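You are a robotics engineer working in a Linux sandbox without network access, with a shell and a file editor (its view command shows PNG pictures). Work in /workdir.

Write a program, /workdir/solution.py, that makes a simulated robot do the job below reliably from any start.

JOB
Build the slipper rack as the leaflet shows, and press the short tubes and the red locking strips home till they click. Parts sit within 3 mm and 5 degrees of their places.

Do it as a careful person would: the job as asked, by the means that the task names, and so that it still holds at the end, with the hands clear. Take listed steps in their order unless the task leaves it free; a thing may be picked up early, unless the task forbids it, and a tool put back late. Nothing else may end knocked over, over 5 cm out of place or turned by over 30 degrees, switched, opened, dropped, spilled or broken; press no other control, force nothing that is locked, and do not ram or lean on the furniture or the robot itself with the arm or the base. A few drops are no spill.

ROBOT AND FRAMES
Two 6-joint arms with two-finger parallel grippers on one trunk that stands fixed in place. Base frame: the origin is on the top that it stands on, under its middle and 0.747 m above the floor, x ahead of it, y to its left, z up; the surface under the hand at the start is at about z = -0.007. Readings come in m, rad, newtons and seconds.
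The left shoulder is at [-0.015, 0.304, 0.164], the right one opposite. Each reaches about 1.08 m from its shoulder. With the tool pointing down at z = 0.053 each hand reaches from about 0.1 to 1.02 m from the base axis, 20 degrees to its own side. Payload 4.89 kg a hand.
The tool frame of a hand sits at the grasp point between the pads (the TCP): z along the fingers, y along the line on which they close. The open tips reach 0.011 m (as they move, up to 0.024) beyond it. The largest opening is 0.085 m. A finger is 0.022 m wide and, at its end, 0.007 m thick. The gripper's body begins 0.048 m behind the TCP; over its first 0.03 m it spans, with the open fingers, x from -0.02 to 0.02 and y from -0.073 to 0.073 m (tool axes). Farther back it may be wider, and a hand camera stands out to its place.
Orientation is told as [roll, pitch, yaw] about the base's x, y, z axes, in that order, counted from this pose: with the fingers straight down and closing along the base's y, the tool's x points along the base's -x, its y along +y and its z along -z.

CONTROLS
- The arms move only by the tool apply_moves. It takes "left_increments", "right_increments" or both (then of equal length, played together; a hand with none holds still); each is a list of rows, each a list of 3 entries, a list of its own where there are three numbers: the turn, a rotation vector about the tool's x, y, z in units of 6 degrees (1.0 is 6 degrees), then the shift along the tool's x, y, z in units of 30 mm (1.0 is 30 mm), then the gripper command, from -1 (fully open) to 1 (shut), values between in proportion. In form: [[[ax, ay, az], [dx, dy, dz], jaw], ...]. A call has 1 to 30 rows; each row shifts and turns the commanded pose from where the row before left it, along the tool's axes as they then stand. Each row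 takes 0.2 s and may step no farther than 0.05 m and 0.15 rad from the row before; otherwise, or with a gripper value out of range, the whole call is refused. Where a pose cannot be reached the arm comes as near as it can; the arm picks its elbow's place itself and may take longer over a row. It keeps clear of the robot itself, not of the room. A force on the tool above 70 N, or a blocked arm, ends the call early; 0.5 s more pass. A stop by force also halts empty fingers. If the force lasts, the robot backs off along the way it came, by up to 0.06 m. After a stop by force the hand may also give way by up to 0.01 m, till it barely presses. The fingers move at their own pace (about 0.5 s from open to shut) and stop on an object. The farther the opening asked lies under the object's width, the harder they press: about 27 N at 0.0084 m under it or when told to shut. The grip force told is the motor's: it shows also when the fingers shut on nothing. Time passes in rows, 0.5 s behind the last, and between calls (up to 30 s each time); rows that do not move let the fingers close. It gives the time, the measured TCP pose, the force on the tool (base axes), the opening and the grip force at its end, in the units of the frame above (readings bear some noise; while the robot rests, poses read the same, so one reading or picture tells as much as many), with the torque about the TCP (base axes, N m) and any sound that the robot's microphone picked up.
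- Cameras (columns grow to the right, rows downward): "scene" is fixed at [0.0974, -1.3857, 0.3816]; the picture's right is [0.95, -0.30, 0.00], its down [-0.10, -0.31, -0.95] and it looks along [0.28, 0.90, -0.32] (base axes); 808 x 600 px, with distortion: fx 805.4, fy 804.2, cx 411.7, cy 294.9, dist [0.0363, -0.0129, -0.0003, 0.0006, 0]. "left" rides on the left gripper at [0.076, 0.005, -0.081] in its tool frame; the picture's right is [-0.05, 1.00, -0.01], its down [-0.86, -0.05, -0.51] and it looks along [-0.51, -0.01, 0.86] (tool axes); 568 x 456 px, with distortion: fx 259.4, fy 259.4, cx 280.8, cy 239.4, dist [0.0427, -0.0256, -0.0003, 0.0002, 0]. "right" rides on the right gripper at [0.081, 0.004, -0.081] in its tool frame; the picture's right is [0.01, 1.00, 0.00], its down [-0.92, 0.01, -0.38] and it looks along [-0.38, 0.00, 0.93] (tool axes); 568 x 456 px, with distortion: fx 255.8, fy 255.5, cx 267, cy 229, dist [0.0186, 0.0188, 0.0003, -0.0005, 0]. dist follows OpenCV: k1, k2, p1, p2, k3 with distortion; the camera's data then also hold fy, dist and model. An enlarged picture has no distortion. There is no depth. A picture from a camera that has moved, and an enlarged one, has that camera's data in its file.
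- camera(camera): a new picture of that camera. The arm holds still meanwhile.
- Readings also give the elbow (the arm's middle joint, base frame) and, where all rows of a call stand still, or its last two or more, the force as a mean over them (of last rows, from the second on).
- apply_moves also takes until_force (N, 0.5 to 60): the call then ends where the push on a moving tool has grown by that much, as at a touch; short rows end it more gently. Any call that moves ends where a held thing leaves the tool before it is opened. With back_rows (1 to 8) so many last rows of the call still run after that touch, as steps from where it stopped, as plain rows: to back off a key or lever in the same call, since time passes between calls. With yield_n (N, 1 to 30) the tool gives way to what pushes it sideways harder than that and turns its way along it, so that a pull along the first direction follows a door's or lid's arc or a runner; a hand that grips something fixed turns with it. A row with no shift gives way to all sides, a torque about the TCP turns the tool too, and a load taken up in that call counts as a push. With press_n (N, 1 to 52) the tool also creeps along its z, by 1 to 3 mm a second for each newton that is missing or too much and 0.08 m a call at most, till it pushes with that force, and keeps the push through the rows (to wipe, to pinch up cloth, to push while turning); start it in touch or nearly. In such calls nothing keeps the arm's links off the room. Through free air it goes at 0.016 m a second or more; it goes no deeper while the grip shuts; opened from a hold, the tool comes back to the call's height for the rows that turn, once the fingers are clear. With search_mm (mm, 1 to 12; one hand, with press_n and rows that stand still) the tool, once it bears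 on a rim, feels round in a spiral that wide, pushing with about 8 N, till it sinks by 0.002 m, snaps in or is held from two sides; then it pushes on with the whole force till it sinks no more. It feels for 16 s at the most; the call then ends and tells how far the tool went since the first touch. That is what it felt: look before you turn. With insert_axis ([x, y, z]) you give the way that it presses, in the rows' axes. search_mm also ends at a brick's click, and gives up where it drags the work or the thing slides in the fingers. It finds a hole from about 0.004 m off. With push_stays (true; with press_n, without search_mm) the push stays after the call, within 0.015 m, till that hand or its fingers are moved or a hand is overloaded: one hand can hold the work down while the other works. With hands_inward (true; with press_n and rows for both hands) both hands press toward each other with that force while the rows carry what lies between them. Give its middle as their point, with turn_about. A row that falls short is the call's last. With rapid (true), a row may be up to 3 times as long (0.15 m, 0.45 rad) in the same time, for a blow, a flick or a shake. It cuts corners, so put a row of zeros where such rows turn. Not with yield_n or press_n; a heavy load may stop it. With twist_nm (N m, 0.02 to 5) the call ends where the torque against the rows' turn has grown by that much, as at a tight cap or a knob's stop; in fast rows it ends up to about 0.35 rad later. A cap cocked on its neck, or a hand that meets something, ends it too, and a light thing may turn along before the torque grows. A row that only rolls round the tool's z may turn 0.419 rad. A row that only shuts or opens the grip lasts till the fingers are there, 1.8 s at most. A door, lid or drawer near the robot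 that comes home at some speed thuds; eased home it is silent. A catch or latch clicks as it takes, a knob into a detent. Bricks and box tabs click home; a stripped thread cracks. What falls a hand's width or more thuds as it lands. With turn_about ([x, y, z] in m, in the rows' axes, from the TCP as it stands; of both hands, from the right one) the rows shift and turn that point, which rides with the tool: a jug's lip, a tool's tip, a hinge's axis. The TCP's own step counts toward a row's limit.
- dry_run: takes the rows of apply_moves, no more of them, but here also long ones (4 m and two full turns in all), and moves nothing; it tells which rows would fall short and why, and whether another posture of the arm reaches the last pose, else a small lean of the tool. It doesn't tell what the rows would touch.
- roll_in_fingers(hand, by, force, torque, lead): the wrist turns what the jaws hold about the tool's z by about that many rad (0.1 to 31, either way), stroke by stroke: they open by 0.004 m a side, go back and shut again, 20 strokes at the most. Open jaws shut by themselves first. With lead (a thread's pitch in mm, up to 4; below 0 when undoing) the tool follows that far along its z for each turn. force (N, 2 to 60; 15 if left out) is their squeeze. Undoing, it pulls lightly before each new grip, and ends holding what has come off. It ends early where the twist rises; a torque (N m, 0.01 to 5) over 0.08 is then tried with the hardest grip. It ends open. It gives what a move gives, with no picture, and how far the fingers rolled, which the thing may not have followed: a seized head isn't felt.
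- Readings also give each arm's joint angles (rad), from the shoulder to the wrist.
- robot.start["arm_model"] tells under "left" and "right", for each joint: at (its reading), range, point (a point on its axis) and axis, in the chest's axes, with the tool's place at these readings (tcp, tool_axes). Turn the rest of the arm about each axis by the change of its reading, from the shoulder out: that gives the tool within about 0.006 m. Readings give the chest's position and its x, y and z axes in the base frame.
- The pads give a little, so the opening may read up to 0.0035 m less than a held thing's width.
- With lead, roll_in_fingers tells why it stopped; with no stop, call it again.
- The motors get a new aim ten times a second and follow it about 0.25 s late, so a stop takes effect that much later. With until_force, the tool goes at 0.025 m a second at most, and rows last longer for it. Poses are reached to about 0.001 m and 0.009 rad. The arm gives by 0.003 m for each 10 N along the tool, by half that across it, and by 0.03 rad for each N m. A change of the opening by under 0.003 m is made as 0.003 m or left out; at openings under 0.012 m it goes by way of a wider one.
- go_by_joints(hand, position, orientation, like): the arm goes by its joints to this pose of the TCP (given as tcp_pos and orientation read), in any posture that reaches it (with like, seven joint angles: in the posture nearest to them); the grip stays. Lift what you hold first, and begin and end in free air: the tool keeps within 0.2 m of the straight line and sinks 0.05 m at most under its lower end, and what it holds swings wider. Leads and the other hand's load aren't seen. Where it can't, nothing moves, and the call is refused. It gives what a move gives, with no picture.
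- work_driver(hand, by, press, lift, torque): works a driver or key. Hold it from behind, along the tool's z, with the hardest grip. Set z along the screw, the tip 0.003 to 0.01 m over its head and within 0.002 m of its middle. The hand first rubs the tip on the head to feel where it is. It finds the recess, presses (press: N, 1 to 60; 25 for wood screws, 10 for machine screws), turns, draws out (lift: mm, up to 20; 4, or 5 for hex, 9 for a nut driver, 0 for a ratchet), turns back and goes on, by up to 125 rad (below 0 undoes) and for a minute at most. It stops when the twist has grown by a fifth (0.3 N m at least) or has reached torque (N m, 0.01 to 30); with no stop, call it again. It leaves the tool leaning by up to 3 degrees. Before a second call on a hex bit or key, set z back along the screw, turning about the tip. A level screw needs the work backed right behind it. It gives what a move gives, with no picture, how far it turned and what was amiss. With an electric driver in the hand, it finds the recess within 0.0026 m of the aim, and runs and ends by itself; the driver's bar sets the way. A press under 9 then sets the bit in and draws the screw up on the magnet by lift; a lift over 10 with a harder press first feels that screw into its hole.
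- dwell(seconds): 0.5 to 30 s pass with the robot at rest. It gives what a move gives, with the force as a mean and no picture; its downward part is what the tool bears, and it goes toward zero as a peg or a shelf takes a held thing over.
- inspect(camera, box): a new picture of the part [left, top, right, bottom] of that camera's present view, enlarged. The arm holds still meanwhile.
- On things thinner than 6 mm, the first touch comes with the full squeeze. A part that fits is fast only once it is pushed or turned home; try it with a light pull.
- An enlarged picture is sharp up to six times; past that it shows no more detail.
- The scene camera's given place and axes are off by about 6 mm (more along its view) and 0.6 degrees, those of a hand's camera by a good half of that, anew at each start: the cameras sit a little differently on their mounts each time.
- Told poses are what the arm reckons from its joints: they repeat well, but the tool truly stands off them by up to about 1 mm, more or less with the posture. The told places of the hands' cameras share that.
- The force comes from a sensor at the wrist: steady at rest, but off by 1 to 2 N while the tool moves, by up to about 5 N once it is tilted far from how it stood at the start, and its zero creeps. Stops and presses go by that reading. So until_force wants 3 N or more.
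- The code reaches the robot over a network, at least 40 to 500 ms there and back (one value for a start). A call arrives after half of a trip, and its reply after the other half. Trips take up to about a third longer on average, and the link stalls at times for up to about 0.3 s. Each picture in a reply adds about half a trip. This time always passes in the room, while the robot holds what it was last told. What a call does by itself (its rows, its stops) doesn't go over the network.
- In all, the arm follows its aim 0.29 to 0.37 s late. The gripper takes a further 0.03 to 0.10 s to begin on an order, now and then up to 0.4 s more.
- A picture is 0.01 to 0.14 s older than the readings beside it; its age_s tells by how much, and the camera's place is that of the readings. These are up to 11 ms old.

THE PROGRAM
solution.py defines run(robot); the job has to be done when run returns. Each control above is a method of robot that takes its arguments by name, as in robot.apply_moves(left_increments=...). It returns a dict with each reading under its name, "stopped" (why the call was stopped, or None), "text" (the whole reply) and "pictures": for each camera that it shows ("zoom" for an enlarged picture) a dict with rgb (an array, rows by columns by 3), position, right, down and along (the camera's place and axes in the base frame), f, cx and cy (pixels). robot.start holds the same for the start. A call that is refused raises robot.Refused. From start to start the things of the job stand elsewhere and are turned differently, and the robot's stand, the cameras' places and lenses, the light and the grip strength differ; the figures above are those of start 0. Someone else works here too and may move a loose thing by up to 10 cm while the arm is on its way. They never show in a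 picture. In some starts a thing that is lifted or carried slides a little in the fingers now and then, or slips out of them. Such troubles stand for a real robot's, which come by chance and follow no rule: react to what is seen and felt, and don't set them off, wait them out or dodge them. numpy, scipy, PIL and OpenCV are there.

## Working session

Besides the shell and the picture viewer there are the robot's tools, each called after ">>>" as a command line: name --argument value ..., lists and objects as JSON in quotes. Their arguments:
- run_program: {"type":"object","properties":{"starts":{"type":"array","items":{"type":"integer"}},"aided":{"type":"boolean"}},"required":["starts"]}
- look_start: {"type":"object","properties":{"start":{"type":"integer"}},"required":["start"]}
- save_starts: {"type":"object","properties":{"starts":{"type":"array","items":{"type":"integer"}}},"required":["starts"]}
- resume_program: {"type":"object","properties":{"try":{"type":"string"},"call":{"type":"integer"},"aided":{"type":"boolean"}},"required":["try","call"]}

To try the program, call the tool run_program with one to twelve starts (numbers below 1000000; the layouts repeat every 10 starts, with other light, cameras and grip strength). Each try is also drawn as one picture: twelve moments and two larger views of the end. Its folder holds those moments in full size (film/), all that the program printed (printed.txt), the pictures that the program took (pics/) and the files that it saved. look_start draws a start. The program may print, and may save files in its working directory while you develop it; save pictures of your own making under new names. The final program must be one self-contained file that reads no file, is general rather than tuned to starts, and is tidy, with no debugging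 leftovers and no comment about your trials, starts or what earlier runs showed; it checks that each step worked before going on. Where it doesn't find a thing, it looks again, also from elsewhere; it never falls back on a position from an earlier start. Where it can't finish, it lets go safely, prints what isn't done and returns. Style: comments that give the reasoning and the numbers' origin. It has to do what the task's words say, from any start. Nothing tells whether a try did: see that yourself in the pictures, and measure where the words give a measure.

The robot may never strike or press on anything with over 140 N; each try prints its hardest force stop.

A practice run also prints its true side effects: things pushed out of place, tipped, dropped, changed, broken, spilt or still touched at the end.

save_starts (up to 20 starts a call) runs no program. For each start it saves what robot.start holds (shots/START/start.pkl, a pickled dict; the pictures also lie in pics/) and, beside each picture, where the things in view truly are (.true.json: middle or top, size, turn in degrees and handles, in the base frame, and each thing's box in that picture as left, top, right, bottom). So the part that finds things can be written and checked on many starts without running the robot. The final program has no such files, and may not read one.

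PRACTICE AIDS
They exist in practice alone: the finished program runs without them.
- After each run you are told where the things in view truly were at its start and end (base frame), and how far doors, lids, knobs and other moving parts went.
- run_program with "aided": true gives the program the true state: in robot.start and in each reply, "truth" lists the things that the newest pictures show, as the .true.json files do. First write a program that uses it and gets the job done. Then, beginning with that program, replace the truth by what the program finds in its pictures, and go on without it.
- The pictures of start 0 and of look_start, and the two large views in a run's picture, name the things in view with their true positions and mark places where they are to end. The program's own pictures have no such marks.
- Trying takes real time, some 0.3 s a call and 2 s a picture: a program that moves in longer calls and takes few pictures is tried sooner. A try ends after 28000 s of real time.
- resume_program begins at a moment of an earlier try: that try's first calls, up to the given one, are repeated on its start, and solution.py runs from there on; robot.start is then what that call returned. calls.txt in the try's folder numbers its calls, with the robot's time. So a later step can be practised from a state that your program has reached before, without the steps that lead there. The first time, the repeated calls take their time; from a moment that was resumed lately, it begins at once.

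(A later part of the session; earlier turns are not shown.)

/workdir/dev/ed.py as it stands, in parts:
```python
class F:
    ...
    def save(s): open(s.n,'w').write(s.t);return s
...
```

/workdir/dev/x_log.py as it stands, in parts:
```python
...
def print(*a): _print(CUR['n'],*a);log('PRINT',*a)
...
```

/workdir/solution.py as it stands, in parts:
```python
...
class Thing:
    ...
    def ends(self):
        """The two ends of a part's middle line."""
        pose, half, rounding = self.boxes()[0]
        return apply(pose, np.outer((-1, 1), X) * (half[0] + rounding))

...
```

>>> run_program --starts '[140,141,142,143,144,145,146,147,148,149]'

```text
start 140: the program ran to its end; ended at 606 s after 301 calls; force stops 0; side effects: none; picture: runs/053_start140/film.png
truly, at the start (base frame, m): slipper rack base middle [0.36, -0.397, 0.015], turned -81.0 degrees; side bar middle [0.371, -0.662, 0.015], turned -87.0 degrees; side bar middle [0.362, -0.718, 0.015], turned -85.0 degrees; long tube middle [0.325, -0.005, 0.012], turned -169.0 degrees; long tube middle [0.333, -0.048, 0.012], turned -169.0 degrees; long tube middle [0.342, -0.094, 0.012], turned -169.0 degrees; long tube middle [0.351, -0.138, 0.012], turned -169.0 degrees; long tube middle [0.359, -0.183, 0.012], turned -169.0 degrees; short tube middle [0.266, -0.617, 0.074], turned -124.0 degrees; short tube middle [0.315, -0.613, 0.074], turned 39.0 degrees; short tube middle [0.365, -0.609, 0.074], turned 168.0 degrees; short tube middle [0.414, -0.605, 0.074], turned -121.0 degrees; locking strip middle [0.441, -0.759, 0.0], turned -80.0 degrees; locking strip middle [0.448, -0.845, 0.0], turned -89.0 degrees; brown mailer left lid wing middle [0.27, -0.969, -0.005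], turned to 0.0 degrees (shut 90.0, open 0.0); brown mailer left back ear middle [0.182, -1.018, -0.005], turned to 0.0 degrees (shut 90.0, open 0.0)
truly, at the end (base frame, m): slipper rack base middle [0.373, -0.393, 0.015], turned -83.0 degrees; side bar middle [0.354, -0.245, 0.162], turned -83.0 degrees; side bar middle [0.392, -0.541, 0.162], turned 97.0 degrees; long tube middle [0.301, -0.403, 0.169], turned 97.0 degrees; long tube middle [0.337, -0.398, 0.169], turned 97.0 degrees; long tube middle [0.374, -0.394, 0.169], turned 97.0 degrees; long tube middle [0.409, -0.389, 0.169], turned 97.0 degrees; long tube middle [0.446, -0.384, 0.169], turned 97.0 degrees; short tube middle [0.456, -0.232, 0.084], turned -121.0 degrees; short tube middle [0.494, -0.528, 0.084], turned -117.0 degrees; short tube middle [0.252, -0.258, 0.084], turned 13.0 degrees; short tube middle [0.29, -0.554, 0.084], turned 84.0 degrees; locking strip middle [0.354, -0.245, 0.184], turned -82.0 degrees; locking strip middle [0.392, -0.541, 0.184], turned 97.0 degrees; kitchen roll middle [0.596, 0.199, 0.108], turned -18.0 degrees; tube rest middle [0.342, -0.094, 0.003], turned -80.0 degrees
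truly, parts that move: brown mailer left lid wing turns from 90 (shut) to 0 (open) degrees: 0 at the start, 0 to 0 on the way, 0 at the end; brown mailer left back ear turns from 90 (shut) to 0 (open) degrees: 0 at the start, 0 to 0 on the way, 0 at the end; brown mailer lid turns from 90 (shut) to 0 (open) degrees: -0 at the start, -0 to -0 on the way, -0 at the end; brown mailer tuck flap turns from 90 (shut) to 0 (open) degrees: -0 at the start, -0 to -0 on the way, -0 at the end
The rack is built.

start 141: the program ran to its end; ended at 658 s after 268 calls; force stops 0; side effects: none; picture: runs/053_start141/film.png
truly, at the start (base frame, m): slipper rack base middle [0.367, -0.314, 0.012], turned -96.0 degrees; side bar middle [0.242, -0.589, 0.012], turned -89.0 degrees; side bar middle [0.356, -0.631, 0.012], turned -74.0 degrees; long tube middle [0.323, 0.059, 0.01], turned -168.0 degrees; long tube middle [0.331, 0.018, 0.01], turned -168.0 degrees; long tube middle [0.34, -0.023, 0.01], turned -168.0 degrees; long tube middle [0.349, -0.064, 0.01], turned -168.0 degrees; long tube middle [0.358, -0.105, 0.01], turned -168.0 degrees; short tube middle [0.214, -0.515, 0.067], turned -25.0 degrees; short tube middle [0.26, -0.513, 0.067], turned -106.0 degrees; short tube middle [0.306, -0.511, 0.067], turned 148.0 degrees; short tube middle [0.352, -0.509, 0.067], turned 58.0 degrees; locking strip middle [0.38, -0.689, -0.002], turned -83.0 degrees; locking strip middle [0.316, -0.784, -0.002], turned -69.0 degrees; tube rest middle [0.34, -0.024, 0.001], turned -78.0 degrees; brown mailer left inner wall middle [0.224, -0.892, -0.007], turned to 0.0 degrees (shut 90.0, open 0.0)
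truly, at the end (base frame, m): slipper rack base middle [0.397, -0.309, 0.012], turned -89.0 degrees; side bar middle [0.4, -0.447, 0.148], turned 91.0 degrees; side bar middle [0.394, -0.171, 0.148], turned -89.0 degrees; long tube middle [0.329, -0.31, 0.155], turned 91.0 degrees; long tube middle [0.363, -0.309, 0.155], turned -89.0 degrees; long tube middle [0.397, -0.309, 0.155], turned -89.0 degrees; long tube middle [0.431, -0.308, 0.155], turned 91.0 degrees; long tube middle [0.465, -0.307, 0.155], turned 91.0 degrees; short tube middle [0.489, -0.169, 0.076], turned -72.0 degrees; short tube middle [0.495, -0.444, 0.076], turned 140.0 degrees; short tube middle [0.299, -0.173, 0.076], turned 34.0 degrees; short tube middle [0.305, -0.449, 0.076], turned -101.0 degrees; locking strip middle [0.394, -0.171, 0.168], turned -89.0 degrees; locking strip middle [0.4, -0.447, 0.168], turned 91.0 degrees; leaflet middle [0.607, -0.293, 0.125], turned -91.0 degrees; tube rest middle [0.34, -0.025, 0.001], turned -78.0 degrees
truly, parts that move: brown mailer left inner wall turns from 90 (shut) to 0 (open) degrees: 0 at the start, 0 to 0 on the way, 0 at the end; brown mailer left wall top turns from 90 (shut) to 0 (open) degrees: 0 at the start, 0 to 0 on the way, 0 at the end; brown mailer left back ear turns from 90 (shut) to 0 (open) degrees: 0 at the start, 0 to 0 on the way, 0 at the end; brown mailer left lid wing turns from 90 (shut) to 0 (open) degrees: 0 at the start, 0 to 0 on the way, 0 at the end; brown mailer back wall turns from 90 (shut) to 0 (open) degrees: -0 at the start, -0 to -0 on the way, -0 at the end
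The rack is built.

start 142: the program ran to its end; ended at 585 s after 288 calls; force stops 0; side effects: none; picture: runs/053_start142/film.png
truly, at the start (base frame, m): slipper rack base middle [0.267, -0.418, 0.013], turned -91.0 degrees; side bar middle [0.163, -0.712, 0.013], turned -88.0 degrees; side bar middle [0.208, -0.758, 0.013], turned -88.0 degrees; long tube middle [0.449, -0.08, 0.011], turned 158.0 degrees; long tube middle [0.433, -0.119, 0.011], turned 158.0 degrees; long tube middle [0.417, -0.158, 0.011], turned 158.0 degrees; long tube middle [0.401, -0.197, 0.011], turned 158.0 degrees; long tube middle [0.385, -0.235, 0.011], turned 158.0 degrees; short tube middle [0.179, -0.633, 0.068], turned -136.0 degrees; short tube middle [0.225, -0.634, 0.068], turned 174.0 degrees; short tube middle [0.271, -0.636, 0.068], turned -141.0 degrees; short tube middle [0.317, -0.637, 0.068], turned 144.0 degrees; locking strip middle [0.13, -0.831, -0.001], turned -112.0 degrees; locking strip middle [0.226, -0.921, -0.001], turned -112.0 degrees; washing-up liquid middle [0.394, -0.872, 0.106], turned -123.0 degrees; kitchen roll middle [0.573, -0.957, 0.108], turned -170.0 degrees
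truly, at the end (base frame, m): slipper rack base middle [0.357, -0.433, 0.013], turned -96.0 degrees; side bar middle [0.371, -0.295, 0.15], turned -96.0 degrees; side bar middle [0.343, -0.57, 0.15], turned 84.0 degrees; long tube middle [0.289, -0.426, 0.157], turned 84.0 degrees; long tube middle [0.323, -0.43, 0.157], turned -96.0 degrees; long tube middle [0.357, -0.433, 0.157], turned -96.0 degrees; long tube middle [0.391, -0.437, 0.157], turned -96.0 degrees; long tube middle [0.424, -0.441, 0.157], turned -96.0 degrees; short tube middle [0.466, -0.305, 0.078], turned 61.0 degrees; short tube middle [0.437, -0.58, 0.078], turned 57.0 degrees; short tube middle [0.276, -0.285, 0.078], turned 57.0 degrees; short tube middle [0.248, -0.56, 0.078], turned -18.0 degrees; locking strip middle [0.371, -0.295, 0.17], turned -96.0 degrees; locking strip middle [0.343, -0.57, 0.17], turned -96.0 degrees; tube rest middle [0.416, -0.16, 0.002], turned -112.0 degrees; leaflet middle [0.661, 0.421, 0.126], turned -96.0 degrees
truly, parts that move: brown mailer left lid wing turns from 90 (shut) to 0 (open) degrees: 0 at the start, 0 to 0 on the way, 0 at the end; brown mailer left inner wall turns from 90 (shut) to 0 (open) degrees: 0 at the start, 0 to 0 on the way, 0 at the end
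The rack is built.

start 143: the program ran to its end; ended at 746 s after 365 calls; force stops 0; side effects: none; picture: runs/053_start143/film.png
truly, at the start (base frame, m): slipper rack base middle [0.306, -0.391, 0.009], turned -88.0 degrees; side bar middle [0.226, -0.663, 0.009], turned -87.0 degrees; side bar middle [0.185, -0.715, 0.009], turned -92.0 degrees; long tube middle [0.339, -0.037, 0.007], turned 170.0 degrees; long tube middle [0.332, -0.076, 0.007], turned 170.0 degrees; long tube middle [0.325, -0.117, 0.007], turned 170.0 degrees; long tube middle [0.318, -0.155, 0.007], turned 170.0 degrees; long tube middle [0.311, -0.195, 0.007], turned 170.0 degrees; short tube middle [0.18, -0.585, 0.062], turned 115.0 degrees; short tube middle [0.224, -0.586, 0.062], turned -63.0 degrees; short tube middle [0.269, -0.586, 0.062], turned -133.0 degrees; short tube middle [0.313, -0.587, 0.062], turned -160.0 degrees; locking strip middle [0.196, -0.764, -0.004], turned -95.0 degrees; locking strip middle [0.139, -0.813, -0.004], turned -108.0 degrees; kitchen roll middle [0.415, -0.916, 0.105], turned -129.0 degrees; tube rest middle [0.325, -0.116, -0.001], turned -100.0 degrees
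truly, at the end (base frame, m): slipper rack base middle [0.366, -0.392, 0.009], turned -90.0 degrees; side bar middle [0.366, -0.259, 0.14], turned -90.0 degrees; side bar middle [0.367, -0.526, 0.14], turned 90.0 degrees; long tube middle [0.301, -0.393, 0.147], turned 90.0 degrees; long tube middle [0.334, -0.392, 0.147], turned -90.0 degrees; long tube middle [0.367, -0.393, 0.147], turned -90.0 degrees; long tube middle [0.4, -0.393, 0.147], turned -90.0 degrees; long tube middle [0.432, -0.392, 0.147], turned -90.0 degrees; short tube middle [0.457, -0.259, 0.071], turned -86.0 degrees; short tube middle [0.459, -0.525, 0.071], turned -16.0 degrees; short tube middle [0.274, -0.26, 0.071], turned -125.0 degrees; short tube middle [0.276, -0.526, 0.071], turned 43.0 degrees; locking strip middle [0.366, -0.259, 0.16], turned 90.0 degrees; locking strip middle [0.367, -0.526, 0.16], turned 90.0 degrees; tube rest middle [0.326, -0.116, -0.001], turned -100.0 degrees; leaflet middle [0.593, 0.495, 0.123], turned -92.0 degrees
truly, parts that move: brown mailer tuck flap turns from 90 (shut) to 0 (open) degrees: -0 at the start, -0 to -0 on the way, -0 at the end; brown mailer left lid wing turns from 90 (shut) to 0 (open) degrees: 0 at the start, 0 to 0 on the way, 0 at the end; brown mailer left back ear turns from 90 (shut) to 0 (open) degrees: 0 at the start, 0 to 0 on the way, 0 at the end
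Trying again: a part slipped out of the fingers.
Trying again: a part slipped out of the fingers.
The rack is built.

start 144: the program ran to its end; ended at 647 s after 335 calls; force stops 0; side effects: none; picture: runs/053_start144/film.png
truly, at the start (base frame, m): slipper rack base middle [0.293, -0.43, 0.01], turned -85.0 degrees; side bar middle [0.245, -0.705, 0.011], turned -88.0 degrees; side bar middle [0.247, -0.75, 0.011], turned -90.0 degrees; long tube middle [0.386, -0.051, 0.008], turned 178.0 degrees; long tube middle [0.385, -0.091, 0.008], turned 178.0 degrees; long tube middle [0.384, -0.134, 0.008], turned 178.0 degrees; long tube middle [0.383, -0.173, 0.008], turned 178.0 degrees; long tube middle [0.382, -0.213, 0.008], turned 178.0 degrees; short tube middle [0.219, -0.648, 0.064], turned 130.0 degrees; short tube middle [0.264, -0.646, 0.064], turned 6.0 degrees; short tube middle [0.308, -0.644, 0.064], turned -36.0 degrees; short tube middle [0.353, -0.642, 0.064], turned -161.0 degrees; locking strip middle [0.287, -0.812, -0.003], turned -92.0 degrees; locking strip middle [0.286, -0.946, -0.003], turned -114.0 degrees; kitchen roll middle [0.565, 0.12, 0.106], turned 177.0 degrees; tube rest middle [0.384, -0.133, 0.0], turned -92.0 degrees
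truly, at the end (base frame, m): slipper rack base middle [0.367, -0.417, 0.01], turned -94.0 degrees; side bar middle [0.376, -0.285, 0.142], turned -94.0 degrees; side bar middle [0.358, -0.551, 0.142], turned 86.0 degrees; long tube middle [0.302, -0.413, 0.149], turned 86.0 degrees; long tube middle [0.335, -0.415, 0.149], turned 86.0 degrees; long tube middle [0.367, -0.418, 0.149], turned -94.0 degrees; long tube middle [0.4, -0.42, 0.149], turned -94.0 degrees; long tube middle [0.432, -0.423, 0.149], turned 86.0 degrees; short tube middle [0.468, -0.291, 0.073], turned -34.0 degrees; short tube middle [0.449, -0.557, 0.073], turned -113.0 degrees; short tube middle [0.285, -0.278, 0.073], turned 160.0 degrees; short tube middle [0.266, -0.544, 0.073], turned 35.0 degrees; locking strip middle [0.358, -0.551, 0.162], turned -94.0 degrees; locking strip middle [0.376, -0.285, 0.162], turned -94.0 degrees; kitchen roll middle [0.565, 0.12, 0.106], turned 177.0 degrees; tube rest middle [0.384, -0.137, 0.0], turned -90.0 degrees
truly, parts that move: brown mailer left lid wing turns from 90 (shut) to 0 (open) degrees: 0 at the start, 0 to 0 on the way, 0 at the end; brown mailer left back ear turns from 90 (shut) to 0 (open) degrees: 0 at the start, 0 to 0 on the way, 0 at the end
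Trying again: a strip was not where it had been.
The rack is built.

start 145: the program ran to its end; ended at 581 s after 289 calls; force stops 0; side effects: none; picture: runs/053_start145/film.png
truly, at the start (base frame, m): slipper rack base middle [0.281, -0.409, 0.01], turned -94.0 degrees; side bar middle [0.269, -0.696, 0.011], turned -95.0 degrees; side bar middle [0.259, -0.752, 0.011], turned -92.0 degrees; long tube middle [0.423, -0.061, 0.008], turned -169.0 degrees; long tube middle [0.43, -0.1, 0.008], turned -169.0 degrees; long tube middle [0.438, -0.139, 0.008], turned -169.0 degrees; long tube middle [0.446, -0.177, 0.008], turned -169.0 degrees; long tube middle [0.453, -0.216, 0.008], turned -169.0 degrees; short tube middle [0.21, -0.631, 0.062], turned 15.0 degrees; short tube middle [0.254, -0.632, 0.062], turned 161.0 degrees; short tube middle [0.297, -0.633, 0.062], turned 117.0 degrees; short tube middle [0.34, -0.633, 0.062], turned -53.0 degrees; locking strip middle [0.295, -0.811, -0.003], turned -97.0 degrees; locking strip middle [0.199, -0.864, -0.003], turned -100.0 degrees; washing-up liquid middle [0.519, -0.903, 0.104], turned 42.0 degrees; tube rest middle [0.438, -0.139, 0.0], turned -79.0 degrees
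truly, at the end (base frame, m): slipper rack base middle [0.362, -0.431, 0.01], turned -94.0 degrees; side bar middle [0.371, -0.302, 0.138], turned -94.0 degrees; side bar middle [0.352, -0.56, 0.138], turned 86.0 degrees; long tube middle [0.299, -0.426, 0.145], turned 86.0 degrees; long tube middle [0.33, -0.428, 0.145], turned 86.0 degrees; long tube middle [0.362, -0.431, 0.145], turned -94.0 degrees; long tube middle [0.394, -0.433, 0.145], turned -94.0 degrees; long tube middle [0.425, -0.435, 0.145], turned -94.0 degrees; short tube middle [0.461, -0.308, 0.071], turned 11.0 degrees; short tube middle [0.441, -0.567, 0.071], turned 1.0 degrees; short tube middle [0.283, -0.295, 0.071], turned -43.0 degrees; short tube middle [0.263, -0.553, 0.071], turned 145.0 degrees; locking strip middle [0.352, -0.56, 0.157], turned 86.0 degrees; locking strip middle [0.371, -0.302, 0.157], turned 86.0 degrees; tube rest middle [0.438, -0.141, 0.0], turned -79.0 degrees; leaflet middle [0.637, 0.462, 0.124], turned -92.0 degrees
truly, parts that move: brown mailer left lid wing turns from 90 (shut) to 0 (open) degrees: 0 at the start, 0 to 0 on the way, 0 at the end; brown mailer left inner wall turns from 90 (shut) to 0 (open) degrees: 0 at the start, 0 to 0 on the way, 0 at the end; brown mailer left back ear turns from 90 (shut) to 0 (open) degrees: 0 at the start, 0 to 0 on the way, 0 at the end
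The rack is built.

start 146: the program ran to its end; ended at 709 s after 310 calls; force stops 0; side effects: none; picture: runs/053_start146/film.png
truly, at the start (base frame, m): slipper rack base middle [0.307, -0.337, 0.015], turned -96.0 degrees; side bar middle [0.324, -0.601, 0.015], turned -91.0 degrees; side bar middle [0.283, -0.653, 0.015], turned -89.0 degrees; long tube middle [0.382, 0.03, 0.012], turned 169.0 degrees; long tube middle [0.374, -0.01, 0.012], turned 169.0 degrees; long tube middle [0.366, -0.052, 0.012], turned 169.0 degrees; long tube middle [0.359, -0.09, 0.012], turned 169.0 degrees; long tube middle [0.351, -0.13, 0.012], turned 169.0 degrees; short tube middle [0.213, -0.535, 0.068], turned -134.0 degrees; short tube middle [0.257, -0.539, 0.068], turned 93.0 degrees; short tube middle [0.302, -0.543, 0.068], turned -131.0 degrees; short tube middle [0.346, -0.547, 0.068], turned -134.0 degrees; locking strip middle [0.273, -0.71, 0.001], turned -84.0 degrees; locking strip middle [0.23, -0.798, 0.001], turned -78.0 degrees; kitchen roll middle [0.351, -0.953, 0.11], turned 29.0 degrees; tube rest middle [0.366, -0.051, 0.004], turned -101.0 degrees
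truly, at the end (base frame, m): slipper rack base middle [0.384, -0.338, 0.015], turned -89.0 degrees; side bar middle [0.383, -0.204, 0.147], turned -89.0 degrees; side bar middle [0.387, -0.471, 0.147], turned 91.0 degrees; long tube middle [0.318, -0.339, 0.153], turned 91.0 degrees; long tube middle [0.352, -0.338, 0.154], turned 91.0 degrees; long tube middle [0.385, -0.338, 0.153], turned 91.0 degrees; long tube middle [0.418, -0.336, 0.153], turned -89.0 degrees; long tube middle [0.45, -0.336, 0.153], turned -89.0 degrees; short tube middle [0.474, -0.202, 0.077], turned -60.0 degrees; short tube middle [0.478, -0.47, 0.077], turned -59.0 degrees; short tube middle [0.294, -0.473, 0.077], turned 74.0 degrees; locking strip middle [0.383, -0.204, 0.166], turned 91.0 degrees; locking strip middle [0.387, -0.471, 0.166], turned 91.0 degrees; tube rest middle [0.366, -0.051, 0.004], turned -101.0 degrees; peg middle [0.391, 0.307, 0.007], turned -91.0 degrees; peg middle [0.389, 0.255, 0.007], turned -91.0 degrees
truly, parts that move: brown mailer left lid wing turns from 90 (shut) to 0 (open) degrees: 0 at the start, 0 to 0 on the way, 0 at the end; brown mailer left inner wall turns from 90 (shut) to 0 (open) degrees: 0 at the start, 0 to 0 on the way, 0 at the end; brown mailer left back ear turns from 90 (shut) to 0 (open) degrees: 0 at the start, 0 to 0 on the way, 0 at the end
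Trying again: a strip was not where it had been.
The rack is built.

start 147: the program ran to its end; ended at 630 s after 281 calls; force stops 0; side effects: none; picture: runs/053_start147/film.png
truly, at the start (base frame, m): slipper rack base middle [0.318, -0.366, 0.014], turned -76.0 degrees; side bar middle [0.363, -0.641, 0.014], turned -90.0 degrees; side bar middle [0.389, -0.689, 0.014], turned -88.0 degrees; long tube middle [0.245, 0.02, 0.012], turned -179.0 degrees; long tube middle [0.245, -0.019, 0.012], turned -179.0 degrees; long tube middle [0.246, -0.059, 0.012], turned -179.0 degrees; long tube middle [0.247, -0.097, 0.012], turned -179.0 degrees; long tube middle [0.248, -0.136, 0.012], turned -179.0 degrees; short tube middle [0.281, -0.587, 0.065], turned -9.0 degrees; short tube middle [0.324, -0.585, 0.065], turned 167.0 degrees; short tube middle [0.366, -0.583, 0.065], turned -26.0 degrees; short tube middle [0.409, -0.582, 0.065], turned 24.0 degrees; locking strip middle [0.314, -0.747, 0.001], turned -91.0 degrees; locking strip middle [0.35, -0.866, 0.001], turned -125.0 degrees; brown mailer left inner wall middle [0.235, -0.976, -0.003], turned to 0.0 degrees (shut 90.0, open 0.0); brown mailer left wall top middle [0.23, -1.01, -0.003], turned to 0.0 degrees (shut 90.0, open 0.0)
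truly, at the end (base frame, m): slipper rack base middle [0.354, -0.348, 0.014], turned -76.0 degrees; side bar middle [0.324, -0.223, 0.14], turned -76.0 degrees; side bar middle [0.385, -0.472, 0.14], turned 104.0 degrees; long tube middle [0.293, -0.363, 0.147], turned -76.0 degrees; long tube middle [0.324, -0.356, 0.147], turned -76.0 degrees; long tube middle [0.354, -0.348, 0.147], turned 104.0 degrees; long tube middle [0.385, -0.341, 0.147], turned -76.0 degrees; long tube middle [0.415, -0.333, 0.147], turned -76.0 degrees; short tube middle [0.41, -0.202, 0.073], turned -155.0 degrees; short tube middle [0.47, -0.451, 0.073], turned 21.0 degrees; short tube middle [0.238, -0.244, 0.073], turned -173.0 degrees; short tube middle [0.299, -0.493, 0.073], turned -123.0 degrees; locking strip middle [0.385, -0.472, 0.159], turned 104.0 degrees; locking strip middle [0.324, -0.223, 0.159], turned 104.0 degrees; tube rest middle [0.246, -0.061, 0.003], turned -88.0 degrees; peg middle [0.364, 0.272, 0.008], turned -86.0 degrees
truly, parts that move: brown mailer left inner wall turns from 90 (shut) to 0 (open) degrees: 0 at the start, 0 to 0 on the way, 0 at the end; brown mailer left wall top turns from 90 (shut) to 0 (open) degrees: 0 at the start, 0 to 0 on the way, 0 at the end; brown mailer left back ear turns from 90 (shut) to 0 (open) degrees: 0 at the start, 0 to 0 on the way, 0 at the end
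The rack is built.

start 148: the program ran to its end; ended at 657 s after 338 calls; force stops 0; side effects: none; picture: runs/053_start148/film.png
truly, at the start (base frame, m): slipper rack base middle [0.257, -0.381, 0.016], turned -95.0 degrees; side bar middle [0.198, -0.659, 0.016], turned -93.0 degrees; side bar middle [0.217, -0.714, 0.016], turned -95.0 degrees; long tube middle [0.382, -0.001, 0.014], turned 177.0 degrees; long tube middle [0.38, -0.044, 0.014], turned 177.0 degrees; long tube middle [0.378, -0.087, 0.014], turned 177.0 degrees; long tube middle [0.376, -0.131, 0.014], turned 177.0 degrees; long tube middle [0.374, -0.174, 0.014], turned 177.0 degrees; short tube middle [0.135, -0.588, 0.073], turned 70.0 degrees; short tube middle [0.182, -0.591, 0.073], turned -53.0 degrees; short tube middle [0.23, -0.593, 0.073], turned 42.0 degrees; short tube middle [0.278, -0.596, 0.073], turned -115.0 degrees; locking strip middle [0.119, -0.757, 0.001], turned -95.0 degrees; locking strip middle [0.191, -0.851, 0.001], turned -68.0 degrees; kitchen roll middle [0.354, -0.968, 0.11], turned -165.0 degrees; tube rest middle [0.378, -0.088, 0.005], turned -93.0 degrees
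truly, at the end (base frame, m): slipper rack base middle [0.377, -0.391, 0.016], turned -98.0 degrees; side bar middle [0.397, -0.249, 0.158], turned -98.0 degrees; side bar middle [0.358, -0.534, 0.158], turned 82.0 degrees; long tube middle [0.307, -0.382, 0.165], turned 82.0 degrees; long tube middle [0.342, -0.387, 0.165], turned -98.0 degrees; long tube middle [0.378, -0.392, 0.165], turned -98.0 degrees; long tube middle [0.412, -0.397, 0.165], turned -98.0 degrees; long tube middle [0.447, -0.401, 0.165], turned 82.0 degrees; short tube middle [0.495, -0.263, 0.083], turned 179.0 degrees; short tube middle [0.455, -0.547, 0.083], turned 122.0 degrees; short tube middle [0.299, -0.236, 0.083], turned -63.0 degrees; short tube middle [0.26, -0.52, 0.083], turned 83.0 degrees; locking strip middle [0.397, -0.249, 0.179], turned 82.0 degrees; locking strip middle [0.358, -0.534, 0.179], turned 82.0 degrees; tube rest middle [0.378, -0.089, 0.005], turned -92.0 degrees; leaflet middle [0.612, 0.487, 0.128], turned -94.0 degrees
truly, parts that move: brown mailer left lid wing turns from 90 (shut) to 0 (open) degrees: 0 at the start, 0 to 0 on the way, 0 at the end; brown mailer left inner wall turns from 90 (shut) to 0 (open) degrees: 0 at the start, 0 to 0 on the way, 0 at the end
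Trying again: a part slipped out of the fingers.
The rack is built.

start 149: the program ran to its end; ended at 680 s after 320 calls; force stops 0; side effects: none; picture: runs/053_start149/film.png
truly, at the start (base frame, m): slipper rack base middle [0.378, -0.308, 0.01], turned -90.0 degrees; side bar middle [0.337, -0.555, 0.01], turned -92.0 degrees; side bar middle [0.366, -0.616, 0.01], turned -77.0 degrees; long tube middle [0.254, 0.06, 0.008], turned 174.0 degrees; long tube middle [0.249, 0.021, 0.008], turned 174.0 degrees; long tube middle [0.245, -0.019, 0.008], turned 174.0 degrees; long tube middle [0.24, -0.058, 0.008], turned 174.0 degrees; long tube middle [0.236, -0.097, 0.008], turned 174.0 degrees; short tube middle [0.287, -0.487, 0.062], turned 0.0 degrees; short tube middle [0.33, -0.495, 0.062], turned -107.0 degrees; short tube middle [0.372, -0.503, 0.062], turned 29.0 degrees; short tube middle [0.415, -0.511, 0.062], turned 54.0 degrees; locking strip middle [0.319, -0.708, -0.003], turned -106.0 degrees; locking strip middle [0.316, -0.787, -0.003], turned -125.0 degrees; washing-up liquid middle [0.139, -0.843, 0.104], turned 137.0 degrees; brown mailer left wall top middle [0.241, -0.961, -0.007], turned to 0.0 degrees (shut 90.0, open 0.0)
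truly, at the end (base frame, m): slipper rack base middle [0.398, -0.283, 0.01], turned -90.0 degrees; side bar middle [0.398, -0.413, 0.138], turned 90.0 degrees; side bar middle [0.398, -0.153, 0.138], turned -90.0 degrees; long tube middle [0.334, -0.283, 0.145], turned 90.0 degrees; long tube middle [0.366, -0.283, 0.145], turned 90.0 degrees; long tube middle [0.398, -0.283, 0.145], turned 90.0 degrees; long tube middle [0.43, -0.283, 0.145], turned -90.0 degrees; long tube middle [0.462, -0.283, 0.145], turned -90.0 degrees; short tube middle [0.488, -0.412, 0.07], turned -97.0 degrees; short tube middle [0.309, -0.153, 0.07], turned -75.0 degrees; short tube middle [0.309, -0.413, 0.07], turned -92.0 degrees; locking strip middle [0.398, -0.153, 0.157], turned 90.0 degrees; locking strip middle [0.398, -0.413, 0.157], turned 90.0 degrees; leaflet middle [0.621, -0.258, 0.124], turned -88.0 degrees; peg middle [0.365, 0.304, 0.004], turned -88.0 degrees; peg middle [0.363, 0.356, 0.004], turned -88.0 degrees
truly, parts that move: brown mailer left wall top turns from 90 (shut) to 0 (open) degrees: 0 at the start, 0 to 0 on the way, 0 at the end; brown mailer left back ear turns from 90 (shut) to 0 (open) degrees: 0 at the start, 0 to 0 on the way, 0 at the end; brown mailer left inner wall turns from 90 (shut) to 0 (open) degrees: 0 at the start, 0 to 0 on the way, 0 at the end
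Trying again: a base was not where it had been.
The rack is built.
```

```bash
cd /workdir
python3 - <<'E'
import numpy as np
from scipy.optimize import least_squares
D={
140:("373 -393 15","354 -245 162 392 -541 162","301 -403 169 337 -398 169 374 -394 169 409 -389 169 446 -384 169","456 -232 84 494 -528 84 252 -258 84 290 -554 84","354 -245 184 392 -541 184"),
141:("397 -309 12","400 -447 148 394 -171 148","329 -310 155 363 -309 155 397 -309 155 431 -308 155 465 -307 155","489 -169 76 495 -444 76 299 -173 76 305 -449 76","394 -171 168 400 -447 168"),
142:("357 -433 13","371 -295 150 343 -570 150","289 -426 157 323 -430 157 357 -433 157 391 -437 157 424 -441 157","466 -305 78 437 -580 78 276 -285 78 248 -560 78","371 -295 170 343 -570 170"),
143:("366 -392 9","366 -259 140 367 -526 140","301 -393 147 334 -392 147 367 -393 147 400 -393 147 432 -392 147","457 -259 71 459 -525 71 274 -260 71 276 -526 71","366 -259 160 367 -526 160"),
144:("367 -417 10","376 -285 142 358 -551 142","302 -413 149 335 -415 149 367 -418 149 400 -420 149 432 -423 149","468 -291 73 449 -557 73 285 -278 73 266 -544 73","358 -551 162 376 -285 162"),
145:("362 -431 10","371 -302 138 352 -560 138","299 -426 145 330 -428 145 362 -431 145 394 -433 145 425 -435 145","461 -308 71 441 -567 71 283 -295 71 263 -553 71","352 -560 157 371 -302 157"),
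146:("384 -338 15","383 -204 147 387 -471 147","318 -339 153 352 -338 154 385 -338 153 418 -336 153 450 -336 153","474 -202 77 478 -470 77 294 -473 77","383 -204 166 387 -471 166"),
147:("354 -348 14","324 -223 140 385 -472 140","293 -363 147 324 -356 147 354 -348 147 385 -341 147 415 -333 147","410 -202 73 470 -451 73 238 -244 73 299 -493 73","385 -472 159 324 -223 159"),
148:("377 -391 16","397 -249 158 358 -534 158","307 -382 165 342 -387 165 378 -392 165 412 -397 165 447 -401 165","495 -263 83 455 -547 83 299 -236 83 260 -520 83","397 -249 179 358 -534 179"),
149:("398 -283 10","398 -413 138 398 -153 138","334 -283 145 366 -283 145 398 -283 145 430 -283 145 462 -283 145","488 -412 70 309 -153 70 309 -413 70","398 -153 157 398 -413 157")}
N=[[(0,b*138,136) for b in(1,-1)],[(34*i,0,143) for i in range(-2,3)],[(a*95,b*138,64) for a in(1,-1) for b in(1,-1)],[(0,b*138,156) for b in(1,-1)]]
for s,d in D.items():
    P=[np.array(x.split(),float).reshape(-1,3) for x in d]
    def err(u):
        c,n=np.cos(u[0]),np.sin(u[0]);R=np.array([[c,-n,0],[n,c,0],[0,0,1]])
        return [np.linalg.norm((p-P[0])[:,None]-u[1]*np.array(q)@R.T,axis=2).min(1) for p,q in zip(P[1:],N)]
    u=least_squares(lambda u:np.concatenate(err(u)),[0,1]).x
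    print(s,'worst mm: bars %.1f long %.1f short %.1f strips %.1f'%tuple(e.max() for e in err(u)))
from PIL import Image
W=Image.new('RGB',(5*380,2*320))
for i in range(10):
    im=Image.open(f'runs/053_start{140+i}/film.png').convert('RGB').crop((985,400,1255,600))
    import glob
    f=sorted(glob.glob(f'runs/053_start{140+i}/film/*'))
    if not i: print([x.split('/')[-1] for x in f])
    im=Image.open([x for x in f if x.endswith(('png','jpg'))][11]).convert('RGB');w,h=im.size
    W.paste(im.crop((int(.25*w),0,int(.95*w),int(.8*h))).resize((380,320)),(380*(i%5),320*(i//5)))
W.save('tmp/ends.png')
E
cmp solution.py tmp/solution_053.py && cmp solution.py runs/053_start149/solution.py && echo same; grep -n -i -E "truth|pickle|open\(|debug|TODO" solution.py
```

```text
140 worst mm: bars 0.2 long 1.5 short 0.4 strips 0.5
141 worst mm: bars 0.1 long 0.7 short 0.8 strips 0.1
142 worst mm: bars 1.0 long 1.4 short 1.3 strips 1.0
143 worst mm: bars 0.9 long 1.7 short 1.0 strips 0.9
144 worst mm: bars 1.5 long 1.6 short 1.4 strips 1.7
145 worst mm: bars 0.9 long 1.2 short 1.1 strips 0.9
146 worst mm: bars 1.3 long 1.9 short 0.9 strips 1.2
147 worst mm: bars 0.8 long 0.9 short 1.0 strips 0.8
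148 worst mm: bars 0.9 long 1.4 short 1.1 strips 1.0
149 worst mm: bars 0.2 long 0.3 short 1.0 strips 0.2
['00_0s.png', '01_42s.png', '02_77s.png', '03_106s.png', '04_139s.png', '05_168s.png', '06_217s.png', '07_261s.png', '08_332s.png', '09_416s.png', '10_495s.png', '11_606s.png']
same
```

View /workdir/tmp/ends.png

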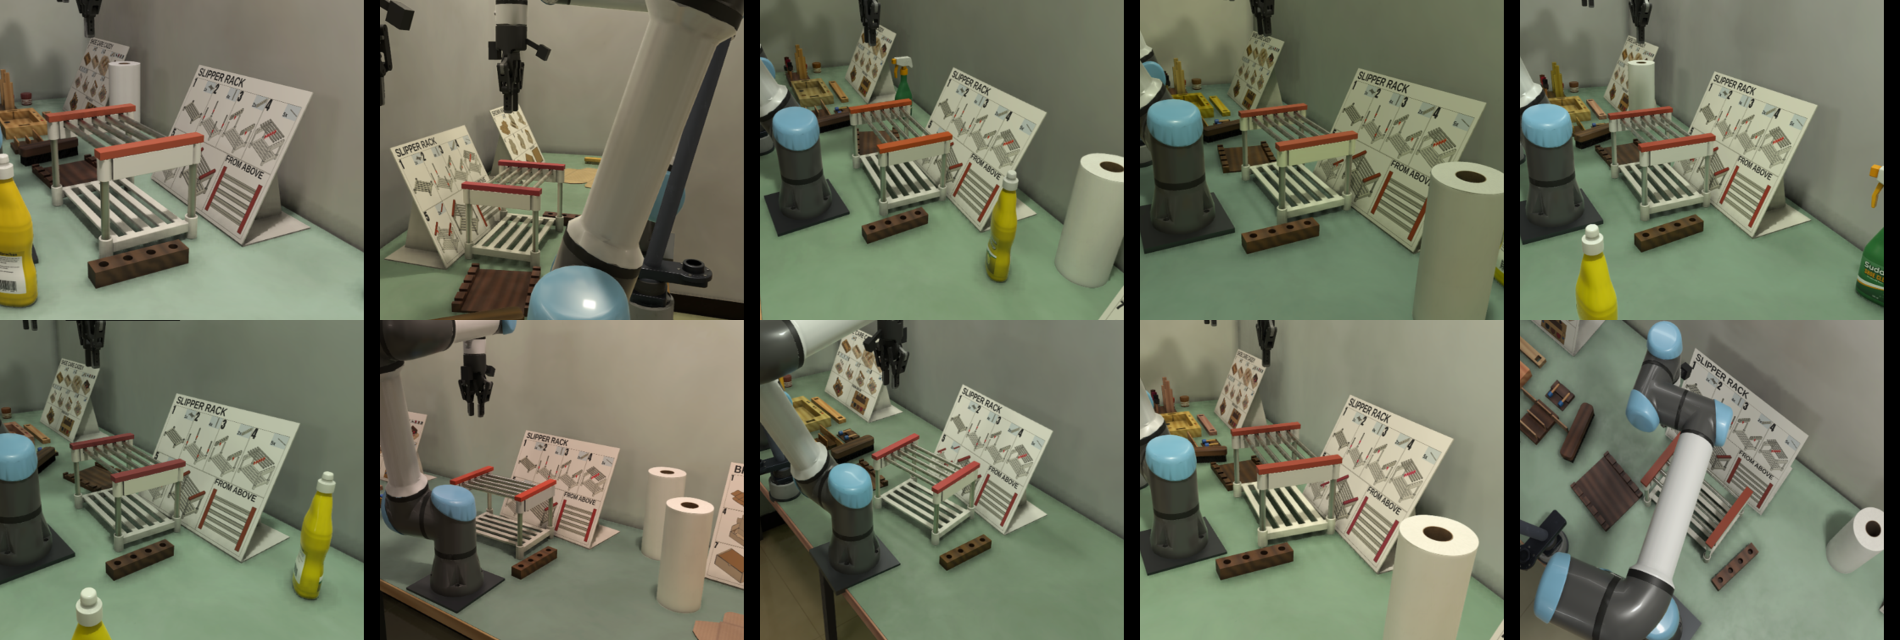

